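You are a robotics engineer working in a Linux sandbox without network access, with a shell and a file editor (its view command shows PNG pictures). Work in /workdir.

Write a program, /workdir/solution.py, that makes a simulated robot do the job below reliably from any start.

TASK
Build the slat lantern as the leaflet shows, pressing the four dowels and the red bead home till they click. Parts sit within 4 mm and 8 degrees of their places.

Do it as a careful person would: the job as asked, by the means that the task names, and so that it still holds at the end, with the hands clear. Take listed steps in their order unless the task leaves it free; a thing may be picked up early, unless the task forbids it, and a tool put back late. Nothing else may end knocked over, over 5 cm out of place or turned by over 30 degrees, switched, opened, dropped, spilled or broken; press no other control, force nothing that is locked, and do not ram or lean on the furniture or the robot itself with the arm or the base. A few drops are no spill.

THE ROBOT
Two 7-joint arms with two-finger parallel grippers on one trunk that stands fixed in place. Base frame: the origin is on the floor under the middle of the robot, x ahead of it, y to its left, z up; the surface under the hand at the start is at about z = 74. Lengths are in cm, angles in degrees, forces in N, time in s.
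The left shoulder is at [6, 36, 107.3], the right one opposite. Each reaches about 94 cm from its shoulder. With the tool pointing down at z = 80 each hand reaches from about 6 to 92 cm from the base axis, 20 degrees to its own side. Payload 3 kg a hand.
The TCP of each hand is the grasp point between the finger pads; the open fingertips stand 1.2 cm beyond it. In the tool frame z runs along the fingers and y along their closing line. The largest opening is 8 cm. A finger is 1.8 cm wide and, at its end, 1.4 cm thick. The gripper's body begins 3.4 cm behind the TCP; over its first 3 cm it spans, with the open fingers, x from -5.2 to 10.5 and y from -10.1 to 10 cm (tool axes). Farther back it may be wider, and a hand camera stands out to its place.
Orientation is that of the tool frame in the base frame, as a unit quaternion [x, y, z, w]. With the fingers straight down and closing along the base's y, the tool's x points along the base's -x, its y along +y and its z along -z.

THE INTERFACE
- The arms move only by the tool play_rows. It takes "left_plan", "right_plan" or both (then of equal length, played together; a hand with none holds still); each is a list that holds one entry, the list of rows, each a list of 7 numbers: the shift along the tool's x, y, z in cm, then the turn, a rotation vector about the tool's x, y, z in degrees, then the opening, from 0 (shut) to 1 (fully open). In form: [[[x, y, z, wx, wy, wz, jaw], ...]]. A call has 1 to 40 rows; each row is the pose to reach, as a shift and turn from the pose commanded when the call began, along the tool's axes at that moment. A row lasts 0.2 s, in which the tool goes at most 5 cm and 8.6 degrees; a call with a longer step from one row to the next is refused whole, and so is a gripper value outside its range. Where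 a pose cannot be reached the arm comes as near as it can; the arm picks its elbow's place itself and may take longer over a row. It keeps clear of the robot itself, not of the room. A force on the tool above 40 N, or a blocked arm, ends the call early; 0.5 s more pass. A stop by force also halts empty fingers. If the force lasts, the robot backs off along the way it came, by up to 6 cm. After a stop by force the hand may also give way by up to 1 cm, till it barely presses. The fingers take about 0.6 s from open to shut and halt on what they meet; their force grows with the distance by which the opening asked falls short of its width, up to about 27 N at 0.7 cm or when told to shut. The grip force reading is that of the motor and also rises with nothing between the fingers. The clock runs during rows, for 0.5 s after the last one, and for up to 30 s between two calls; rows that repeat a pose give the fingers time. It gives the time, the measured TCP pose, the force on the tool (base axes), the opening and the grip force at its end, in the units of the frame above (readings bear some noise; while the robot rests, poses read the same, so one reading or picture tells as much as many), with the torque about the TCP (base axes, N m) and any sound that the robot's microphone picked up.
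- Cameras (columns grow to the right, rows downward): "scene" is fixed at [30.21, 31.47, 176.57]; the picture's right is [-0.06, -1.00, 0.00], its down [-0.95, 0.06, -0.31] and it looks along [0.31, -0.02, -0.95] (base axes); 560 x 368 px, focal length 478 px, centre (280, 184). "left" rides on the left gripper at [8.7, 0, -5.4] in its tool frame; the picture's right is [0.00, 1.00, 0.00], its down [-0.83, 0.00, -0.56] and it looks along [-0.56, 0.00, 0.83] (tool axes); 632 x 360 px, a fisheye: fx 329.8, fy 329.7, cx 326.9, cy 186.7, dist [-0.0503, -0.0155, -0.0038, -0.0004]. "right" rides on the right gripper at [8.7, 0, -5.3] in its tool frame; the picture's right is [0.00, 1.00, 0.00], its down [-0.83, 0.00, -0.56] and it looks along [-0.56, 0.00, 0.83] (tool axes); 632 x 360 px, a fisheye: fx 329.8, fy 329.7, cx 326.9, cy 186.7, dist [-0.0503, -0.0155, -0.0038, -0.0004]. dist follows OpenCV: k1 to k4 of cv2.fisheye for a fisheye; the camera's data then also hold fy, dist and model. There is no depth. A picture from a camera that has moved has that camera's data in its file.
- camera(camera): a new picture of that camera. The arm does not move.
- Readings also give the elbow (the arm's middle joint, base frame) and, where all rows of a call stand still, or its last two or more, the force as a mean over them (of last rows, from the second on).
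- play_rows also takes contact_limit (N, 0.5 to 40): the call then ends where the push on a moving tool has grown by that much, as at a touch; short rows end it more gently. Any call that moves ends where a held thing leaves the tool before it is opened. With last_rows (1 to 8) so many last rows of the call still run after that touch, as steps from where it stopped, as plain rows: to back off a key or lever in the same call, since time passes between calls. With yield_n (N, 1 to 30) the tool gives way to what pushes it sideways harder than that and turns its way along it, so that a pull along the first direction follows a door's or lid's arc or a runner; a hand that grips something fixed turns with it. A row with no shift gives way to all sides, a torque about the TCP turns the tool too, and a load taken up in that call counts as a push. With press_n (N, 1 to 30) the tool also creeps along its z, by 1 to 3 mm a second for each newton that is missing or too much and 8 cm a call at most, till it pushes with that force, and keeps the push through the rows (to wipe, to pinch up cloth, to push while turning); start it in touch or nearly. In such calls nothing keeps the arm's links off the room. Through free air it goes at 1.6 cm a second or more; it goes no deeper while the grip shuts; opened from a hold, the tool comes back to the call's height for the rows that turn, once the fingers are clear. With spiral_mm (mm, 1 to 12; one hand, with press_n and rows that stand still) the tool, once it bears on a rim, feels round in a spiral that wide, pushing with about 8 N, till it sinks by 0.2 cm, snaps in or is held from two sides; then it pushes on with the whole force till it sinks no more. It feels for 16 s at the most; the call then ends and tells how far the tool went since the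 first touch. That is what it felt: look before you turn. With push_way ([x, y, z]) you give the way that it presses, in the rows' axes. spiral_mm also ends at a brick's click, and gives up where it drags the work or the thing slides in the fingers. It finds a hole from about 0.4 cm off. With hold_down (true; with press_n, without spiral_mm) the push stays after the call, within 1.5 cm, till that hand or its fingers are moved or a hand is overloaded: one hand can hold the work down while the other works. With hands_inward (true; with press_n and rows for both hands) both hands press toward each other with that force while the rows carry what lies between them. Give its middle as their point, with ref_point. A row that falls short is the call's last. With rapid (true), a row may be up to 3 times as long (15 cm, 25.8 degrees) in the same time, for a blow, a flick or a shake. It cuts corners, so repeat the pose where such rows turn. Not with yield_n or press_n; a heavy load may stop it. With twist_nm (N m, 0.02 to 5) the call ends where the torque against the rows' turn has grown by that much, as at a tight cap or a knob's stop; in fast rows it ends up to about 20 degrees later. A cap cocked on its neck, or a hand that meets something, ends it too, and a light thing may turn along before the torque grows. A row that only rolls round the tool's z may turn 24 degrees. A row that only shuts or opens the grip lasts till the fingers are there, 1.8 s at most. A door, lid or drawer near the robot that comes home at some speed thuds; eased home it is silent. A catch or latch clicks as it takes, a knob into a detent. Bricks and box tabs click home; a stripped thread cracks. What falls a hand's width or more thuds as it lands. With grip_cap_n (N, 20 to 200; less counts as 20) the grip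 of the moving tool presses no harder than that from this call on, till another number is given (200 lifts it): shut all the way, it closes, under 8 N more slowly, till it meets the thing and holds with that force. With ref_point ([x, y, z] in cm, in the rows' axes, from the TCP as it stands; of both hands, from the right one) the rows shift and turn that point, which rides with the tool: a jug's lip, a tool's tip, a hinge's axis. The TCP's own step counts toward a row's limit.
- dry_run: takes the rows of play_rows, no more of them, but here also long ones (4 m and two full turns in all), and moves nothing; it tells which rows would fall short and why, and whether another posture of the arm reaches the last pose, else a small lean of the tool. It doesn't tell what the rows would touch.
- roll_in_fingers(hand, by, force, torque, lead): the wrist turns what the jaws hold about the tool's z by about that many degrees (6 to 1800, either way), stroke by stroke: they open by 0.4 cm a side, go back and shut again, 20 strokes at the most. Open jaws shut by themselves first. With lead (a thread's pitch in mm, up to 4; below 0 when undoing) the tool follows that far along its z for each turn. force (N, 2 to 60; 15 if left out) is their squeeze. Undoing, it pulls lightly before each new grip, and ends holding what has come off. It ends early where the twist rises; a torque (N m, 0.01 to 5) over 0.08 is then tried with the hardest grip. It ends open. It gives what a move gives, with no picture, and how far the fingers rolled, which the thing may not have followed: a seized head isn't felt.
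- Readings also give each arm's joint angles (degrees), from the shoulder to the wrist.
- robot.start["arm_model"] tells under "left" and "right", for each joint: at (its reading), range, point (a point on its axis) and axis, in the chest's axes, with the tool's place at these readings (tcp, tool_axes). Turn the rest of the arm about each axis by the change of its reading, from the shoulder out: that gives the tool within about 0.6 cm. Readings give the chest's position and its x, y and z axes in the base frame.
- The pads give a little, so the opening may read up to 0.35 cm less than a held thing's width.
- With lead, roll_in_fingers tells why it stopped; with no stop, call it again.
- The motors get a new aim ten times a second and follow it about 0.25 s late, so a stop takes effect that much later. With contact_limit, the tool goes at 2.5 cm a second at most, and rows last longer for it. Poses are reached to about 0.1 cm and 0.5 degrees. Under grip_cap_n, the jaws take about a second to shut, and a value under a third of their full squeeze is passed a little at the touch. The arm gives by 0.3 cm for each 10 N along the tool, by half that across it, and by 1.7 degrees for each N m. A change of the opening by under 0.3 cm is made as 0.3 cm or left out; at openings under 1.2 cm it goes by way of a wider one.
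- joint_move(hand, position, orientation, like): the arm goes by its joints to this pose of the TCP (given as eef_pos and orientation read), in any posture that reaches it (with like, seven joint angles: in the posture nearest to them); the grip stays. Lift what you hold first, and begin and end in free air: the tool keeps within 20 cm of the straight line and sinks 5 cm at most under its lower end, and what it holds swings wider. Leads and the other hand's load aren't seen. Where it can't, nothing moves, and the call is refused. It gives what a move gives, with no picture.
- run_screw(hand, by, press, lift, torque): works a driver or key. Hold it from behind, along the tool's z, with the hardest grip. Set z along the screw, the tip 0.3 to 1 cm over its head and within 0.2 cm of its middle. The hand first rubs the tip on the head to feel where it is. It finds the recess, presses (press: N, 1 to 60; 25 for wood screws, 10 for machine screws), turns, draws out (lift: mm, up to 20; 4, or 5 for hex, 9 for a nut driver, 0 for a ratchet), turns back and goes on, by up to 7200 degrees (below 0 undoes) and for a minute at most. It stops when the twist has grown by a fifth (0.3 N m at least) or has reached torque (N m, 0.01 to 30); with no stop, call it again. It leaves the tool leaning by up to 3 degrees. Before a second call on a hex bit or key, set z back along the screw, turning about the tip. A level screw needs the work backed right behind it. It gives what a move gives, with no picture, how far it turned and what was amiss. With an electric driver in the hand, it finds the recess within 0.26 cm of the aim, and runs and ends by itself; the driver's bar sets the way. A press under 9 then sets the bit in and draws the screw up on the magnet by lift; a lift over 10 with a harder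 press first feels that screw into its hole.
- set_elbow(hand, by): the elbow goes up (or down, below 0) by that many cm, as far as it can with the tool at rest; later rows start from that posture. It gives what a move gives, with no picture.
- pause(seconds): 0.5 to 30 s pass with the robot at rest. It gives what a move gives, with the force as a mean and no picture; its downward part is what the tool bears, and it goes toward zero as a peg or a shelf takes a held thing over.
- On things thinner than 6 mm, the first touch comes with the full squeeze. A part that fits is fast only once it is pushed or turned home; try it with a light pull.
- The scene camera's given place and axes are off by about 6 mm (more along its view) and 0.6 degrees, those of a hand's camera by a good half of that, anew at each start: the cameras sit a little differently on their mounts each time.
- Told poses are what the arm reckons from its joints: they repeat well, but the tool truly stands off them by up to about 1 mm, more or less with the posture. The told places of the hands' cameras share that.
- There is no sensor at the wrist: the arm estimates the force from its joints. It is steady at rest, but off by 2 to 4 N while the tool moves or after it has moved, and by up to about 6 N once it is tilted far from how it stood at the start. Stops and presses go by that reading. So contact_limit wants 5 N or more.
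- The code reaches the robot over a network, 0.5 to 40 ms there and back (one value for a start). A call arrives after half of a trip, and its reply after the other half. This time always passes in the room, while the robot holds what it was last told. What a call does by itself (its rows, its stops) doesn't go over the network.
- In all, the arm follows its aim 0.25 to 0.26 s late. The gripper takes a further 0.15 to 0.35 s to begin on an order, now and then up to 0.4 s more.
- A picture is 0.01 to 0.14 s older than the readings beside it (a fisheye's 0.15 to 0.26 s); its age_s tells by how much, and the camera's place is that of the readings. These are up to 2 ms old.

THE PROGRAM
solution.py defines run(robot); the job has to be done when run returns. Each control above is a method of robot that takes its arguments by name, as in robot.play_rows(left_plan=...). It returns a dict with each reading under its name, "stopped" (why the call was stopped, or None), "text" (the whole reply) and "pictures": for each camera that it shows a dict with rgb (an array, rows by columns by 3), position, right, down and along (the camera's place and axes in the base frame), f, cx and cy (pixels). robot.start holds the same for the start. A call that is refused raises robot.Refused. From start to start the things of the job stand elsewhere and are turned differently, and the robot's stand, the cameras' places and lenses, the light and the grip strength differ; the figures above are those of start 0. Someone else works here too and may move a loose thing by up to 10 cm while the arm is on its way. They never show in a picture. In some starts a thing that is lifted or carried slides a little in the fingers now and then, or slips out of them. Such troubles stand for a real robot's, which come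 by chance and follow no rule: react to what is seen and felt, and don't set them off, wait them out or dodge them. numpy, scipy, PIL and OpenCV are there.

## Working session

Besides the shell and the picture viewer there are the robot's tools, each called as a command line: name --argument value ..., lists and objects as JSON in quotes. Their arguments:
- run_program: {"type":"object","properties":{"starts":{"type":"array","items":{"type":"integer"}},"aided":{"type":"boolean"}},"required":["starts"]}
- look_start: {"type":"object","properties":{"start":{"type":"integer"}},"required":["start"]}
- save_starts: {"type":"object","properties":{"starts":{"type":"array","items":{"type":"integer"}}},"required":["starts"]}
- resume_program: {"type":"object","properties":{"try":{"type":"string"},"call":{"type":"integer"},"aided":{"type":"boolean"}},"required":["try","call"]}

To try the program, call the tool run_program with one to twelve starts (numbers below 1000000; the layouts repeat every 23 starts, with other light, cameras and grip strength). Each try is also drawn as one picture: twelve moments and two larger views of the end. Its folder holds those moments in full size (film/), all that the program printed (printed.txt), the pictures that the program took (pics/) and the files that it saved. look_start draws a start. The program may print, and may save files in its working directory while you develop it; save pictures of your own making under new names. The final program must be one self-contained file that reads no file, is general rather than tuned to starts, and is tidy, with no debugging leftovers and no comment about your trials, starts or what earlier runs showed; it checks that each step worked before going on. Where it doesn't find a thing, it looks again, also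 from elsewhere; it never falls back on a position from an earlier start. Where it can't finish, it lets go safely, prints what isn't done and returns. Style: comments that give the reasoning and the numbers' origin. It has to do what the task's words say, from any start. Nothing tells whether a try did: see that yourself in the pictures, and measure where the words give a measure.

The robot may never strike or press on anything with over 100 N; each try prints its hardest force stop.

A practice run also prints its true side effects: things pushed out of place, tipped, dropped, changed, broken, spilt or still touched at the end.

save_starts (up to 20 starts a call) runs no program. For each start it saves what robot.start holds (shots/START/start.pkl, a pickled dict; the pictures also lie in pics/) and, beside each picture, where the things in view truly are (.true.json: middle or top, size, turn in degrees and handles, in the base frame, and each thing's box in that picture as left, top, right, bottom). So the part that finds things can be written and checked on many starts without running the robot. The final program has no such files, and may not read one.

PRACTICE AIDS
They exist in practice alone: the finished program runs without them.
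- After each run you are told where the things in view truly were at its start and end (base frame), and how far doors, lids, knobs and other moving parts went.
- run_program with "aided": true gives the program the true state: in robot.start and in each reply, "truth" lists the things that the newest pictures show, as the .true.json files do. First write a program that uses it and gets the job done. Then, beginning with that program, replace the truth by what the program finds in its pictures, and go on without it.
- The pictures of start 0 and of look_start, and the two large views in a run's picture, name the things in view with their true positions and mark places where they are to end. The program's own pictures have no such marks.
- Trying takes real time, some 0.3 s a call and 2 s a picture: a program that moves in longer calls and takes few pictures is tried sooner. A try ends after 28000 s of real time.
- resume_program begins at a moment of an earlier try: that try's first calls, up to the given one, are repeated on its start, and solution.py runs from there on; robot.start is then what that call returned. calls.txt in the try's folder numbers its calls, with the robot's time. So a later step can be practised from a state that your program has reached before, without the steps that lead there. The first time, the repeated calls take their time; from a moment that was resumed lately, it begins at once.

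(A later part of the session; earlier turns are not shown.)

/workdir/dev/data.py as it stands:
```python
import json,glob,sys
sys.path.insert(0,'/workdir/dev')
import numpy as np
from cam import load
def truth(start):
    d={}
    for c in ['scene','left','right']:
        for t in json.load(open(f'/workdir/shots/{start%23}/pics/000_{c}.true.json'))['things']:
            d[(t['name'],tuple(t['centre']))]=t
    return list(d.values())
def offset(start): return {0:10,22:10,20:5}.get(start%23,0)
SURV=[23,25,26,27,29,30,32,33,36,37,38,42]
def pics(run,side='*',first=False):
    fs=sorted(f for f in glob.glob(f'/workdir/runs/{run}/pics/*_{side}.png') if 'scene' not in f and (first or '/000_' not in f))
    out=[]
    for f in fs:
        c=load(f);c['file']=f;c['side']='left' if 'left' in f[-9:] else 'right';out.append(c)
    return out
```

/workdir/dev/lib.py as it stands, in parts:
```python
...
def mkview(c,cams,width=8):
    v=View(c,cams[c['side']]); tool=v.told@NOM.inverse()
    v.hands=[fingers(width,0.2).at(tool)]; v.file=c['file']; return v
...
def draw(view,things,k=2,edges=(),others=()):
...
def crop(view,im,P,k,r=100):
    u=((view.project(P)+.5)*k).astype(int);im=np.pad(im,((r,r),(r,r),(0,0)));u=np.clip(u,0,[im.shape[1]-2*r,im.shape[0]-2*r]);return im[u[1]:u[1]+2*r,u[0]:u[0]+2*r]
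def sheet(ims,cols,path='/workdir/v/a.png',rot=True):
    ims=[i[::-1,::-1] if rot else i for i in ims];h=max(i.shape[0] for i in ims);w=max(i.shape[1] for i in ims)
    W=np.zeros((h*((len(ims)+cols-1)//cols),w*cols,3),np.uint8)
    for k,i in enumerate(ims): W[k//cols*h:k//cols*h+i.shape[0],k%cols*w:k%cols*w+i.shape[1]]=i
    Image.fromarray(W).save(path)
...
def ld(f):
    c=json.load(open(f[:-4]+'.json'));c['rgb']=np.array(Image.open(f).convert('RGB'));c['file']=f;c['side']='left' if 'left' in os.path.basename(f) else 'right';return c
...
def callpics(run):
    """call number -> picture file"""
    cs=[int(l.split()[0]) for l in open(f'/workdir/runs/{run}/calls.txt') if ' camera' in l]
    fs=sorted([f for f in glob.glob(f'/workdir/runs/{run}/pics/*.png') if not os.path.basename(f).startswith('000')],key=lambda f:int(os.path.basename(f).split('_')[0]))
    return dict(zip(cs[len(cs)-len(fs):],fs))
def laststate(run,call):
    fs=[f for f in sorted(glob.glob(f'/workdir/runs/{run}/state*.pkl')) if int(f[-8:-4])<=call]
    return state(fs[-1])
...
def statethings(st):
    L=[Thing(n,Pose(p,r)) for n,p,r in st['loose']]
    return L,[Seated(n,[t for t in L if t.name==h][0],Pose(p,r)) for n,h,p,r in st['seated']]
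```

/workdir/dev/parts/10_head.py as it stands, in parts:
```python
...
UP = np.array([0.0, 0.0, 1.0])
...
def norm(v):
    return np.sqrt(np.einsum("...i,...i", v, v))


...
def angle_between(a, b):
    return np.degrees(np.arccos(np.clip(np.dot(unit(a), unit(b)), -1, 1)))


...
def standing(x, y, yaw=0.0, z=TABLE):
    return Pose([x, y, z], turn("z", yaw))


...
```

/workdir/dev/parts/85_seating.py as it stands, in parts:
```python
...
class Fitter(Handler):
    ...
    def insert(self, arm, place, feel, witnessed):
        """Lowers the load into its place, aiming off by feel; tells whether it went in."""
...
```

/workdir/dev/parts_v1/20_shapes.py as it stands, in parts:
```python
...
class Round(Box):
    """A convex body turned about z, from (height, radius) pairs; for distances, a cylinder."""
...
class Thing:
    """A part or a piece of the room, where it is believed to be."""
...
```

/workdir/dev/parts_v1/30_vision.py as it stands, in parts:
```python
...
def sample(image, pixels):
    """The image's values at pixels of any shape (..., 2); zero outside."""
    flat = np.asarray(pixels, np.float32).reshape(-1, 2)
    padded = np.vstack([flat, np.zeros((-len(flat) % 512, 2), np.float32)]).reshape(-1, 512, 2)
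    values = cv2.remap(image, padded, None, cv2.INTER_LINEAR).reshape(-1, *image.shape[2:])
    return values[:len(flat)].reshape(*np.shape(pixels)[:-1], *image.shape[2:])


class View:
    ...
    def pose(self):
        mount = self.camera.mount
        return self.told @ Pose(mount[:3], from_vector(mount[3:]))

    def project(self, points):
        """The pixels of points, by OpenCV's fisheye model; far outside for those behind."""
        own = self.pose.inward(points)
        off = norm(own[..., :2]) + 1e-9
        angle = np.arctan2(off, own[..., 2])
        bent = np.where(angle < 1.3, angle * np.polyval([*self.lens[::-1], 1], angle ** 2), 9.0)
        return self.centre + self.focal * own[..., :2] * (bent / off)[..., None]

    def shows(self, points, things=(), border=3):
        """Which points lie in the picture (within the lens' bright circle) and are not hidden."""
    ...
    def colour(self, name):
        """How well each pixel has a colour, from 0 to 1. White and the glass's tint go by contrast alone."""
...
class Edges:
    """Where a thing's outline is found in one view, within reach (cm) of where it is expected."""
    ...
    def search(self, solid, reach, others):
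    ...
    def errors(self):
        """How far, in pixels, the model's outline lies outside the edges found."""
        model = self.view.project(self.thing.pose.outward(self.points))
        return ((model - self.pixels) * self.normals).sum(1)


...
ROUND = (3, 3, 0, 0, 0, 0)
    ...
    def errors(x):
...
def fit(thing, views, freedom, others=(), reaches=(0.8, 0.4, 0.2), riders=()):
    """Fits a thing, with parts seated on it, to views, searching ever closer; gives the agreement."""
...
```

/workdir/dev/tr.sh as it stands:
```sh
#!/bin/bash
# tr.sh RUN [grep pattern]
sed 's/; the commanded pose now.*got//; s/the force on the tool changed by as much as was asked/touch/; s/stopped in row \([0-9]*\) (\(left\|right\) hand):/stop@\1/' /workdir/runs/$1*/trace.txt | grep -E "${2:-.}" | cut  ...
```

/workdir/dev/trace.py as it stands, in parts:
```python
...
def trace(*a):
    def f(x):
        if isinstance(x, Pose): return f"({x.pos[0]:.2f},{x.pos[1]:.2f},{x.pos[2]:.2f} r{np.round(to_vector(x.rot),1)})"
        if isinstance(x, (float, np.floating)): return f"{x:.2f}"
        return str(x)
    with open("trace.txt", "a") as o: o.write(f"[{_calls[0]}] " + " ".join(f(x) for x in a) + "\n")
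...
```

View /workdir/v/a.png

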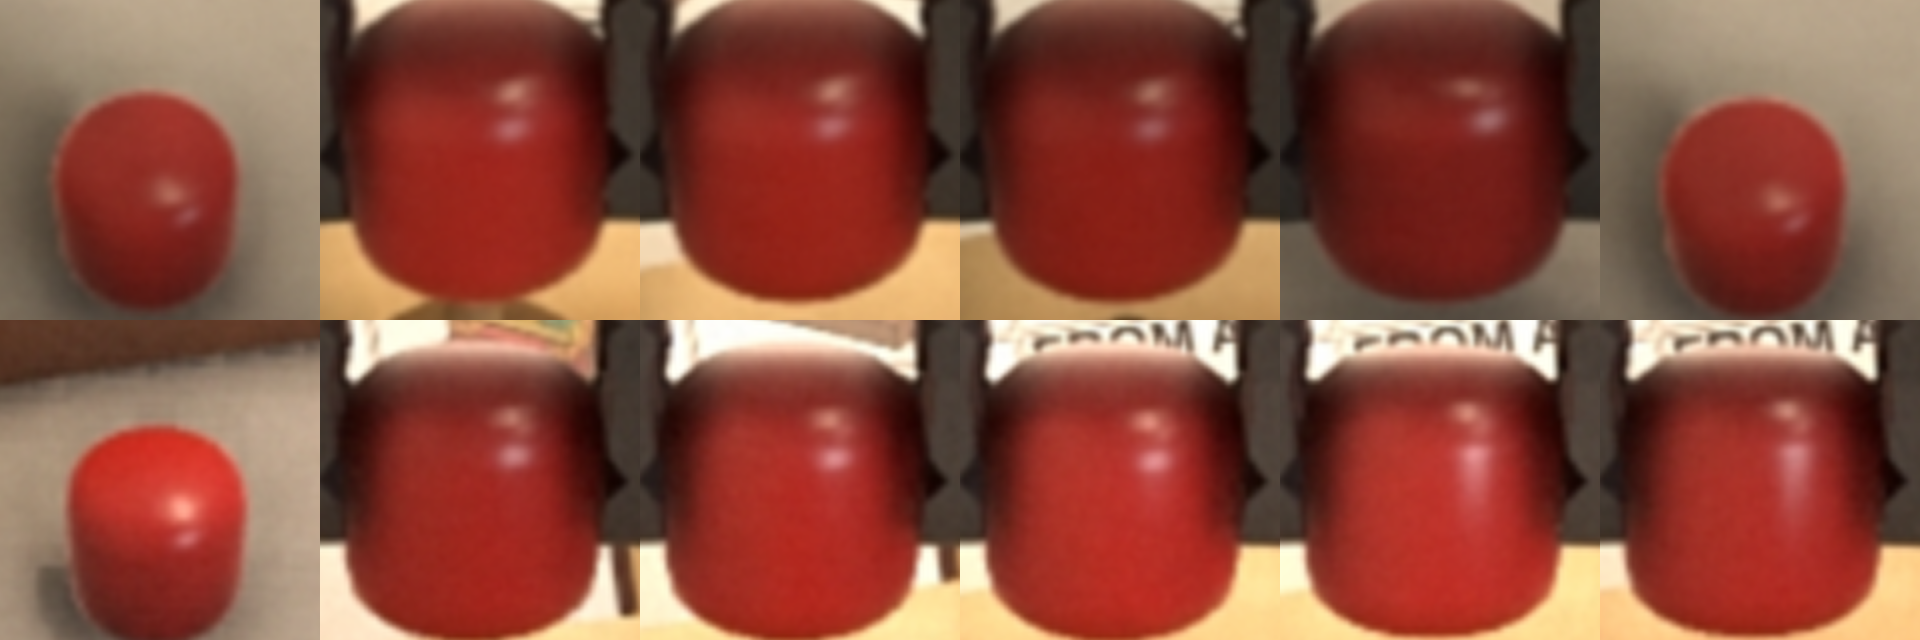

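```bash
cd /workdir && cat > /tmp/b.py <<'EOF'
import sys,re; sys.path.insert(0,'/workdir/dev')
from lib import *
from scipy.optimize import least_squares
def prof(R,H,b,tr,th):
    a=np.linspace(0,np.pi/2,6)
    return [(b-b*np.cos(x),R-b+b*np.sin(x)) for x in a]+[(H-th+th*np.sin(x),R-tr+tr*np.cos(x)) for x in a]
data=[]
for run in ('020_start9','020_start5','020_start15','020_start16','020_start2','020_start14'):
    tr=open(f'/workdir/runs/{run}/trace.txt').read()
    m=re.search(r'\[(\d+)\] ===== bead',tr); cb=int(m.group(1)) if m else 300
    st,cams=laststate(run,cb);L,S=statethings(st);bead=[t for t in L if t.name=='bead'][0]
    cp=callpics(run);last=int(re.search(r'\[(\d+)\] refit bead',tr).group(1)) if m else 300
    V=[mkview(ld(f),cams) for c,f in cp.items() if c<=last]
    P=bead.middle
    V=[v for v in V if v.shows(P[None],[],15)[0] and norm(v.pose.pos-P)<30]
    V=[v for v in V if sample(v.colour('red'),v.project(P[None]))[0]>.5]
    V=sorted(V,key=lambda v:norm(v.pose.pos-P))[:8]
    print(run,len(V),[round(norm(v.pose.pos-P)) for v in V],[round(angle_between(v.pose.pos-P,UP)) for v in V])
    data.append((bead.pose.pos[:2],V))
def ev(p,show=False):
    tot=[];ims=[]
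    for xy,V in data:
        t=Thing('bead',standing(*xy),[Round(prof(*p),'red')])
        for v in V:
            t.pose=standing(*xy)
            fit(t,[v],ROUND,(),(0.6,0.3))
            e=Edges(t,v,0.3);tot.append(e.errors()*norm(v.pose.pos-t.middle)/330)
            if show: ims.append(crop(v,draw(v,[t],4,[e]),t.middle,4,110))
    if show: sheet(ims[:32],8)
    r=np.concatenate(tot);return np.sqrt(np.mean(np.minimum(r**2,0.1**2)))
from scipy.optimize import minimize
r=minimize(ev,[1.05,2.4,0.3,0.6,0.5],method='Nelder-Mead',options=dict(maxfev=120,initial_simplex=np.array([1.05,2.4,0.3,0.6,0.5])+np.vstack([np.zeros(5),np.diag([.04,.2,.15,.2,.2])])))
print(r.x,r.fun);ev(r.x,True)
EOF
time python3 /tmp/b.py
```

```text
020_start9 8 [13, 15, 17, 18, 19, 19, 20, 21] [16, 35, 39, 60, 49, 50, 48, 56]
020_start5 8 [15, 17, 18, 18, 18, 19, 19, 20] [47, 63, 33, 23, 34, 50, 50, 21]
020_start15 8 [15, 16, 17, 17, 17, 18, 19, 19] [36, 39, 44, 44, 24, 49, 41, 41]
020_start16 8 [11, 13, 15, 15, 15, 22, 24, 25] [48, 12, 34, 34, 35, 50, 52, 52]
020_start2 8 [16, 24, 24, 24, 27, 27, 28, 28] [8, 59, 38, 38, 45, 45, 19, 19]
020_start14 8 [16, 20, 20, 21, 23, 23, 23, 24] [44, 39, 41, 38, 35, 56, 60, 55]
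[ 0.972  3.019  0.523  0.423 -0.007] 0.03799080556095322
real	0m55.706s
user	0m53.750s
sys	0m1.056s
```

View /workdir/v/a.png

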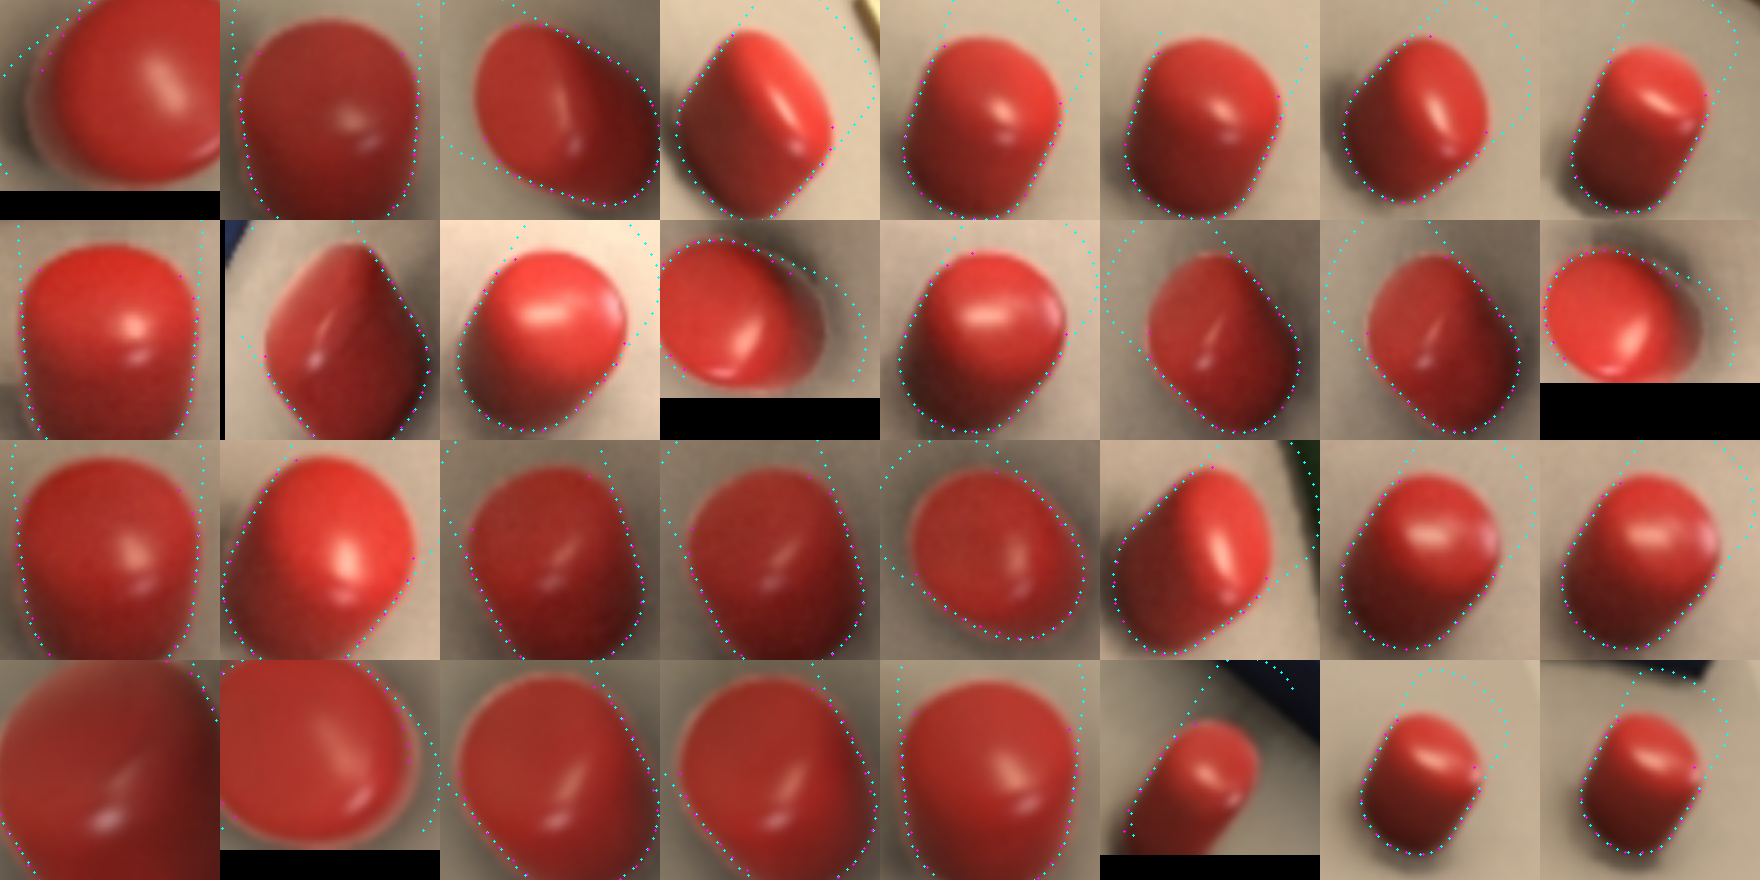

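```bash
cd /workdir && sed -i 's|e=Edges(t,v,0.3);tot.append(e.errors()\*norm(v.pose.pos-t.middle)/330)|e=Edges(t,v,0.3);tot.append(np.r_[e.errors()*norm(v.pose.pos-t.middle)/330,np.ones(e.expected-len(e.points))])|; s|\[1.05,2.4,0.3,0.6,0.5\]|[1.0,2.1,0.3,0.5,0.4]|g; s|maxfev=120|maxfev=200|' /tmp/b.py && time python3 /tmp/b.py | tail -1
```

```text
[0.986 2.113 0.416 0.553 0.471] 0.024156120230168627
real	1m0.930s
user	1m0.412s
sys	0m0.734s
```

View /workdir/v/a.png

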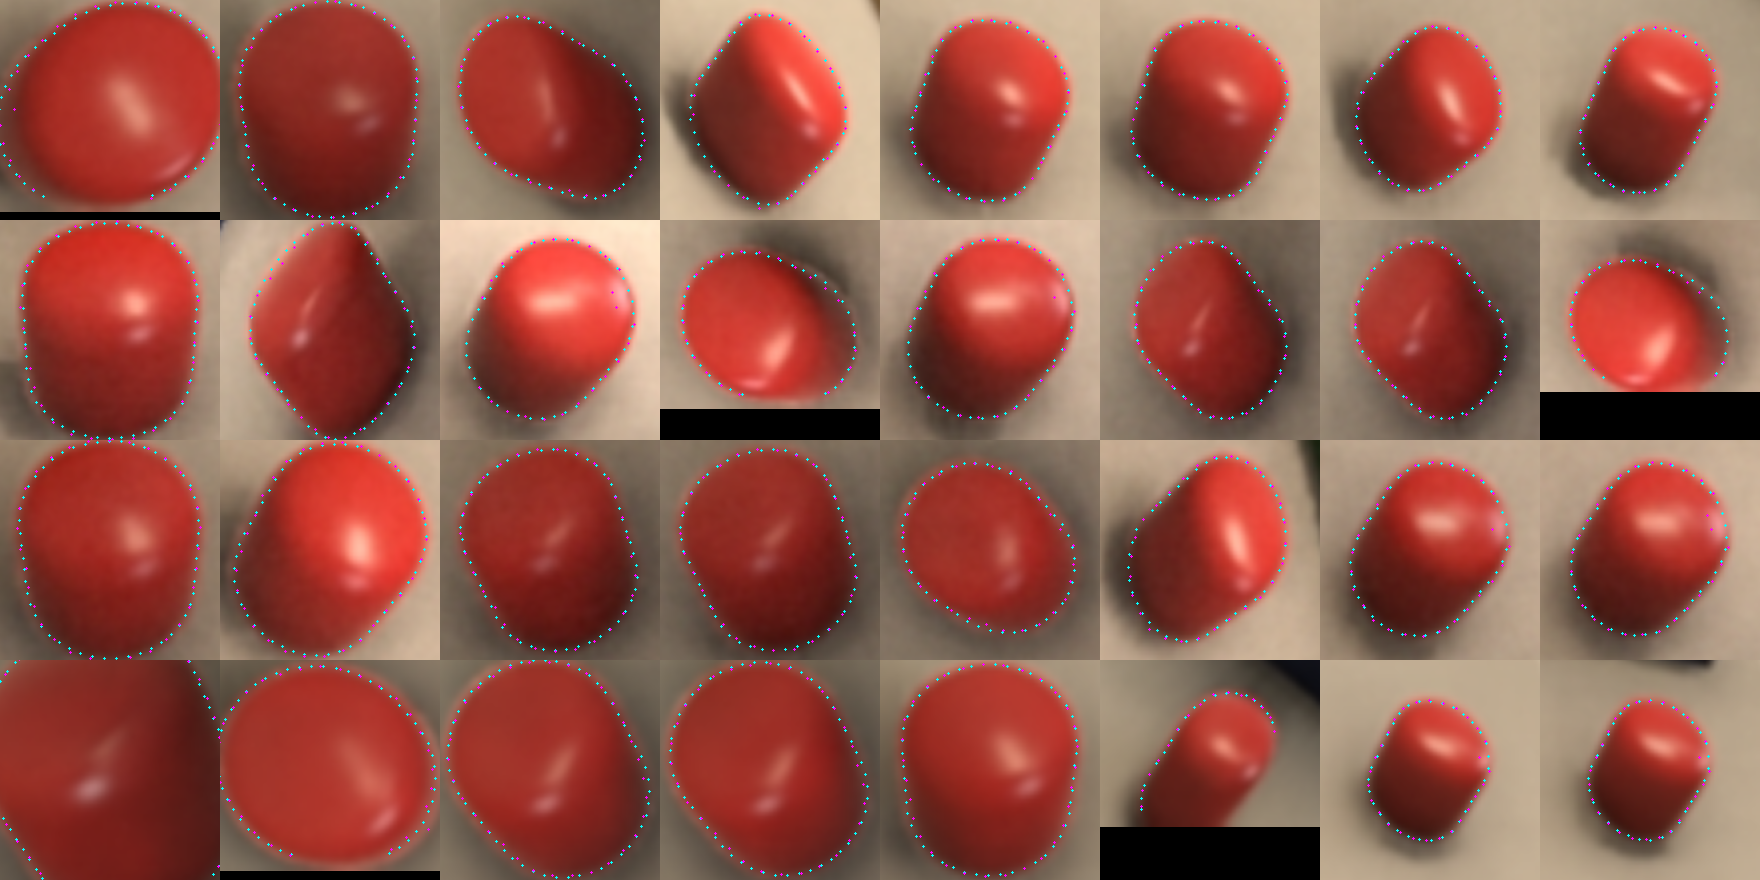

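```bash
cd /workdir && dev/tr.sh 020_start2 . 200 | sed -n '/===== dowel/,$p' | grep -vE "travel|register" | awk '/=====/{n++} n==1||n>=3' | head -120
```

```text
[82] ===== dowel : build dowel left [79.45 -0.48 74.4 ] 12 0 2.30 (-4.30,-4.30,0.95 r[  -0.   -0. -105.])
[85] refit rack 0.82 [ 0.   -0.03  0.  ] -0.04
[86] down None [0.   0.02 0.02] [ 1.   0.1 -0.1] [ 20.5  63.1  10.1  58.2 -11.7  47.5   4.8]
[87] gripped dowel 0.80 [ 0.7 -0.6 -0.8] (1.77,0.00,8.80 r[  -0.  -168.    -0.1])
[88] lifted None 0.80 [ 1.4 -0.8 -0.8]
[92] refit base 0.57 [-2.62 -0.1   0.  ] 0.20
[93] load dowel 0.84 (-0.05,-0.01,0.04 r[ 0.1 -0.5  0. ])
[93] aim [-2.49 -0.12 -0.09] [0.01 0.47 0.19] [11.7 46.5  6.6 84.  -9.1 38.1  9.8]
[95] refit base 0.88 [-0.01  0.02  0.  ] -0.06
[96] load dowel 0.86 (-0.04,0.02,0.07 r[-0.1  0.6 -0. ])
[96] aim [-0.03  0.06 -0.07] [ 0.02 -0.68  0.03] [11.8 42.7  6.8 90.9 -9.  35.6 10.7]
[98] lower stop@6 touch [-0.    0.05  1.75] [ 0.7 -0.1  0.8] 0.80
[100] refit base 0.88 [ 0.06 -0.01  0.  ] 0.02
[101] load dowel 0.90 (0.21,-0.03,-0.20 r[-0.2  1.   0. ])
[101] aim [-0.29  0.17  0.13] [-0.05 -1.67 -0.43] [12.1 42.6  6.6 90.9 -9.  35.6 11.3]
[103] lower stop@7 touch [ 0.05 -0.02  1.56] [ 1.2 -0.4 -0.4] 0.80
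[104] press None False [0.02 0.01 1.26] [-0.09 -0.18 -0.15] [ 1.6 -0.8  2.2] 0.80
[105] press None False [ 0.06 -0.03  1.26] [ 0.1  -0.08  0.34] [ 0.6 -0.1  5.8] 0.80
[106] press None False [ 0.06 -0.03  1.26] [ 0.15 -0.21 -0.24] [-0.2  0.1  8.5] 0.80
[107] press None False [0.02 0.   1.25] [-0.27 -0.39  0.18] [ 2.4  1.4 10.8] 0.80
[108] press None False [ 0.06 -0.01  1.25] [-0.21  0.07  0.18] [ 2.1  0.9 13.6] 0.80
[109] press None False [ 0.05 -0.05  1.25] [ 0.18 -0.1  -0.36] [ 1.9  0.3 15.8] 0.80
[110] press None False [ 0.03 -0.02  1.25] [-0.24 -0.15  0.18] [ 1.3  1.4 19.8] 0.80
[111] press None False [ 0.01 -0.08  1.26] [ 0.23 -0.33 -0.  ] [ 1.9  0.7 21.4] 0.80
[112] press None False [0.07 0.02 1.24] [-0.29  0.2  -0.06] [ 0.6  0.4 24.7] 0.80
[113] press None False [ 0.02 -0.06  1.24] [ 0.13 -0.32 -0.13] [ 1.5  0.6 27.7] 0.80
[114] press None False [ 0.03 -0.06  1.24] [ 0.14 -0.21 -0.13] [ 0.5  0.9 31.2] 0.80
[115] press None False [0.06 0.12 1.23] [-0.35  0.09  0.4 ] [ 1.4 -0.5 32.9] 0.80
[116] press None False [ 0.03 -0.1   1.24] [ 0.36 -0.23 -0.1 ] [ 1.2  0.4 34.5] 0.80
[117] press None False [0.01 0.   1.22] [-0.09 -0.18 -0.15] [ 1.7 -1.4 34.5] 0.80
[118] press None False [0.07 0.04 1.21] [-0.3   0.43  0.28] [ 0.4 -1.1 35.9] 0.80
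[119] eased [-0.46  0.22  1.2 ] [ 1.9 -0.6 -0.1]
[120] refit base 0.91 [-0.14 -0.01  0.  ] -0.03
[121] load dowel 0.86 (0.33,-0.03,0.27 r[-0.  -4.2 -0. ])
[121] in (-0.34,0.12,1.45 r[-0.1 -2.2  0.4]) 2.22
[123] refit base 0.88 [ 0.12 -0.01  0.  ] 0.02
[124] load dowel 0.90 (0.02,0.00,-0.02 r[ 0.  -0.7 -0. ])
[124] aim [ 0.12  0.11 -0.11] [ 1.01  3.32 -0.33] [12.2 42.5  6.5 91.  -8.9 35.5 11.2]
[126] refit base 0.87 [-0.01  0.    0.  ] 0.01
[127] load dowel 0.91 (0.04,0.02,0.02 r[0.1 0.4 0. ])
[127] aim [-0.1   0.02 -0.06] [-0.36 -0.28  0.07] [12.2 43.9  6.7 87.5 -8.6 40.9 10.3]
[129] lower stop@6 touch [-0.01 -0.03  1.73] [0.1 0.  0.8] 0.80
[131] refit base 0.86 [-0.01  0.02  0.  ] 0.01
[132] load dowel 0.89 (-0.03,-0.00,-0.01 r[ 0.  -0.2 -0. ])
[132] aim [-0.1   0.04 -0.06] [-0.32 -0.07  0.08] [12.2 44.   6.7 87.3 -8.6 41.  10.2]
[134] lower stop@6 touch [-0.    0.03  1.73] [ 0.9  0.3 -0.6] 0.80
[136] refit base 0.84 [ 0.02 -0.01  0.  ] 0.05
[137] load dowel 0.87 (-0.04,0.01,0.04 r[0.  0.6 0. ])
[137] aim [-0.06  0.02 -0.07] [-0.46 -0.68 -0.33] [12.4 43.9  6.5 87.6 -8.5 40.9 10.7]
[139] lower stop@7 touch [0.05 0.04 1.76] [ 0.3 -0.2  0.4] 0.80
[141] refit base 0.89 [ 0.03 -0.01  0.  ] -0.06
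[142] load dowel 0.87 (-0.01,-0.01,-0.00 r[0.1 0.  0. ])
[142] aim [ 0.05  0.03 -0.02] [-0.86 -0.29 -0.31] [12.8 43.7  6.1 87.9 -8.8 40.6 11.1]
[144] lower stop@6 touch [ 0.04 -0.03  1.77] [-0.1 -0.3  0.2] 0.80
[145] TROUBLE the dowel doesn't go in
[166] gone base [71.79 17.83 74.  ] 0.33
[166] again base [74.4  17.95 74.  ]
[166] gone orange slat [61.76 28.05 74.  ] 0.43
[166] missing ['orange slat'] [('orange slat', array([59.08, 27.94, 74.  ]))]
[171] refit base 0.88 [-0.1   0.07  0.  ] 0.02
[172] load dowel 0.81 (-0.05,-0.00,-0.04 r[-0.1  0.1 -0. ])
[172] aim [-0.09  0.01  0.05] [-0.31  0.08 -0.15] [16.2 47.8  1.1 80.6 -2.8 42.6  6.4]
[174] lower stop@8 touch [ 0.09 -0.04  1.17] [ 0.3 -0.8 -0.6] 0.77
[175] press None False [-0.01  0.03  0.85] [-0.29 -0.24  0.1 ] [ 3.2 -2.1  0.9] 0.77
[176] press None False [-0.05 -0.04  0.85] [ 0.26 -0.53  0.15] [ 1.7 -1.2  3. ] 0.77
[177] press None False [0.01 0.01 0.72] [-0.1   0.31 -0.01] [ 0.  -0.6  4.9] 0.77
[178] press None False [0.04 0.02 0.61] [-0.1   0.31 -0.01] [-0.2 -0.7  6.1] 0.77
[179] press None False [-0.04 -0.05  0.58] [ 0.18 -0.18  0.14] [-0.5  0.6  9.7] 0.77
[180] press None False [ 0.   -0.02  0.54] [-0.01 -0.16 -0.33] [-2.   0.5 12.6] 0.77
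[181] press None False [ 0.07 -0.03  0.48] [0.1  0.18 0.13] [-2.  -0.3 13.7] 0.77
[182] press None False [-0.01  0.03  0.4 ] [-0.17 -0.49 -0.24] [ 0.  -0.7 15.2] 0.77
[183] press None False [0.07 0.06 0.41] [-0.27 -0.01  0.22] [-0.1  0.1 18. ] 0.77
[184] press None False [ 0.09 -0.    0.18] [-0.03  0.08  0.23] [ 1.6 -1.3 17.3] 0.77
[185] press None True [-0.02 -0.05 -0.02] [ 0.2  -0.29 -0.31] [ 3.7 -1.7 17. ] 0.77
[186] eased [-0.3   0.04  0.02] [ 2.9 -2.  -1.1]
[189] refit base 0.84 [-0.14  0.03  0.  ] -0.32
[190] sits dowel 0.72 [-0.01 -0.   -0.05] (-4.30,-4.31,0.90 r[  -0.2   -0.2 -105. ]) top [-4.3  -4.27 11.1 ]
[217] ===== dowel : build dowel left [79.44 -8.5  74.4 ] 28 0 2.30 (-4.30,4.30,0.95 r[  -0.   -0. -105.])
[221] refit rack 0.78 [ 0.03 -0.02  0.  ] -0.10
[222] down None [-0.06 -0.   -0.04] [ 1.5  0.1 -0.9] [27.9 65.2  5.1 60.2 -7.9 27.1  3.5]
[223] gripped dowel 0.77 [ 1.4 -0.2 -0.6] (3.98,0.00,8.12 r[  -0.1 -152.3   -0.2])
[224] lifted None 0.77 [ 1.3 -1.4 -2.3]
[228] refit base 0.94 [ 0.15 -0.04  0.  ] 0.48
[229] load dowel 0.90 (-0.12,-0.02,-0.03 r[ 0.1  1.2 -0. ])
[229] aim [ 0.2  -0.01  0.02] [-0.24 -1.11  0.55] [ 25.4  32.2  -6.7 117.9  -7.6   2.5  15.8]
[231] lower stop@10 touch [0.03 0.01 0.89] [ 2.  -1.8 -1.8] 0.77
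[232] press None False [-0.03  0.02  0.57] [-0.26 -0.24 -0.04] [ 1.6 -1.5  2.5] 0.77
[233] press None False [ 0.02 -0.03  0.56] [0.24 0.07 0.43] [1.4 0.7 5.5] 0.77
[234] press None False [-0.02 -0.04  0.54] [ 0.23 -0.32 -0.16] [ 1.5 -0.7  5.4] 0.77
[235] press None False [ 0.05 -0.02  0.48] [-0.2   0.09 -0.16] [ 0.6 -0.7  9.4] 0.77
[236] press None False [ 0.04 -0.01  0.42] [-0.24 -0.02 -0.05] [ 0.9 -0.5 11.6] 0.77
[237] press None False [ 0.02 -0.02  0.37] [-0.13 -0.25  0.35] [ 2.3 -1.2 12.7] 0.77
[238] press None True [ 0.01 -0.03  0.08] [ 0.14 -0.17 -0.18] [ 2.  -1.9 14.2] 0.77
[239] eased [-0.09  0.06  0.07] [ 3.3 -2.6 -1. ]
[242] refit base 0.94 [-0.05  0.07  0.  ] -0.53
[243] sits dowel 0.86 [-0.02 -0.   -0.02] (-4.30,4.31,0.93 r[  -0.1   -0.1 -105. ]) top [-4.3   4.34 11.13]
[243] ===== dowel : build dowel left [ 79.44 -12.52  74.4 ] 36 0 2.30 (4.30,4.30,0.95 r[  -0.   -0. -105.])
[248] refit rack 0.76 [-0.09  0.    0.  ] 0.75
[249] down None [-0.02 -0.02 -0.02] [ 1.9 -1.6 -1.8] [31.2 69.4  3.5 56.3 -8.5 18.6  5.9]
[250] gripped dowel 0.73 [ 1.9 -1.8 -1.7] (5.10,0.00,7.51 r[  -0.1 -144.1   -0.2])
[251] lifted None 0.73 [ 2.4 -0.9 -2.1]
[255] refit base 0.80 [-0.13  0.01  0.  ] -0.21
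[256] load dowel 0.82 (-0.08,0.09,-0.07 r[ 0.7 -0.2  0. ])
[256] aim [-0.15 -0.06  0.05] [-0.41  0.21  0.1 ] [ 12.9  30.9  -2.5 126.3  -9.  -13.1   8.1]
[258] lower stop@8 touch [-0.02 -0.04  1.06] [ 3.2 -1.7 -3.5] 0.73
[259] press None False [0.01 0.   0.75] [0.04 0.09 0.02] [ 1.9 -2.3  1.3] 0.73
[260] press None False [-0.05  0.01  0.74] [-0.22 -0.25 -0.05] [ 1.  -1.4  5. ] 0.73
[261] press None False [ 0.03 -0.04  0.59] [0.16 0.19 0.05] [ 0.2 -1.1  5.8] 0.73
[262] press None False [-0.    0.    0.56] [-0.22 -0.25 -0.05] [ 0.6 -1.5  8.2] 0.73
[263] press None False [ 0.02 -0.03  0.49] [ 0.02 -0.05  0.01] [ 1.2 -1.  10.4] 0.73
[264] press None False [ 0.01 -0.02  0.45] [ 0.01 -0.16  0.02] [ 1.3 -1.4 12.4] 0.73
[265] press None False [ 0.03 -0.01  0.39] [-0.   -0.27  0.02] [ 1.2 -1.3 15.9] 0.73
[266] press None False [0.07 0.03 0.35] [-0.24 -0.13  0.06] [ 0.6 -0.7 17.5] 0.73
[267] press None True [ 0.06 -0.03  0.03] [ 0.03 -0.28 -0.09] [ 3.  -1.7 16.3] 0.73
[268] eased [-0.11  0.03 -0.  ] [ 3.4 -0.7 -3.7]
[271] refit base 0.76 [ 0.   -0.01  0.  ] 0.15
[272] sits dowel 0.77 [0.   0.   0.42] (4.32,4.37,1.37 r[   0.7    0.6 -105. ]) top [ 4.29  4.23 11.57]
[275] refit base 0.65 [ 0.13 -0.07  0.  ] 0.25
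[275] sits dowel 0.43 [-0.   -0.01 -0.  ] (4.29,4.30,0.95 r[  -0.1   -0.  -105. ]) top [ 4.3   4.31 11.15]
[275] TROUBLE the dowel isn't seen in its place
```

```bash
cd /workdir/runs/020_start2 && ls s009* s027* && python3 - <<'EOF'
import cv2,numpy as np,glob
a=[cv2.imread(glob.glob(p)[0]) for p in ('s0093*','s0272*','s0275*')]
w=max(i.shape[1] for i in a)
cv2.imwrite('/workdir/v/a.png',np.vstack([np.pad(i,((0,0),(0,w-i.shape[1]),(0,0))) for i in a]))
EOF
cd /workdir; dev/tr.sh 020_start2 . 200 | sed -n '1,/\[93\] aim/p' | grep -E "=====|base|register|slat"
```

```text
s0093_aim_dowel.jpg
s0096_aim_dowel.jpg
s0272_sits_dowel.jpg
s0275_sits_dowel.jpg
[25] ===== tea light : build tea light left [78.23  6.53 74.  ] 4 0 5.26 (0.00,0.00,2.40 r[  -0.   -0. -105.])
[35] refit base 0.98 [-0.01  0.    0.  ] 0.00
[37] refit base 0.94 [-0.04 -0.01  0.  ] -0.03
[42] refit base 0.92 [0.01 0.01 0.  ] -0.02
[42] ===== shade : shift orange slat left [75.97 32.47 74.  ] 0 2 2.30 (59.50,23.30,74.00 r[0. 0. 0.])
[46] refit orange slat 0.97 [-0.    0.05  0.  ] -0.11
[48] gripped orange slat 1.75 [0.1 0.3 0.8] (1.96,0.00,1.38 r[   0.7 -179.8   -0. ])
[51] load orange slat 1.00 (-0.09,0.03,-0.10 r[ 0.1 -0.3  0.1])
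[56] refit orange slat 0.94 [0.13 0.09 0.  ] 0.09
[56] ===== shade : shift blue slat left [75.83 28.93 74.  ] 0 -2 3.30 (55.00,12.80,74.00 r[ 0.  0. 90.])
[59] refit blue slat 1.00 [-0.04  0.02  0.  ] -0.06
[61] gripped blue slat 1.75 [-0.7  0.4  0.1] (2.03,0.00,1.44 r[-179.9   -0.1    0.4])
[64] load blue slat 1.00 (-0.10,-0.03,-0.09 r[ 0.  -0.1  0.1])
[69] refit blue slat 0.98 [-0.06  0.01  0.  ] -0.13
[69] ===== shade : build shade left [65.62  2.01 74.  ] 0 0 7.30 (0.00,0.00,2.40 r[  -0.   -0. -105.])
[77] refit base 0.77 [-0.    0.01  0.  ] -0.08
[82] refit base 0.92 [0.01 0.01 0.  ] 0.00
[82] ===== dowel : build dowel left [79.45 -0.48 74.4 ] 12 0 2.30 (-4.30,-4.30,0.95 r[  -0.   -0. -105.])
[92] refit base 0.57 [-2.62 -0.1   0.  ] 0.20
[93] register 0.32 [-0.02 -0.11  0.05  0.15  0.01  0.22]
```

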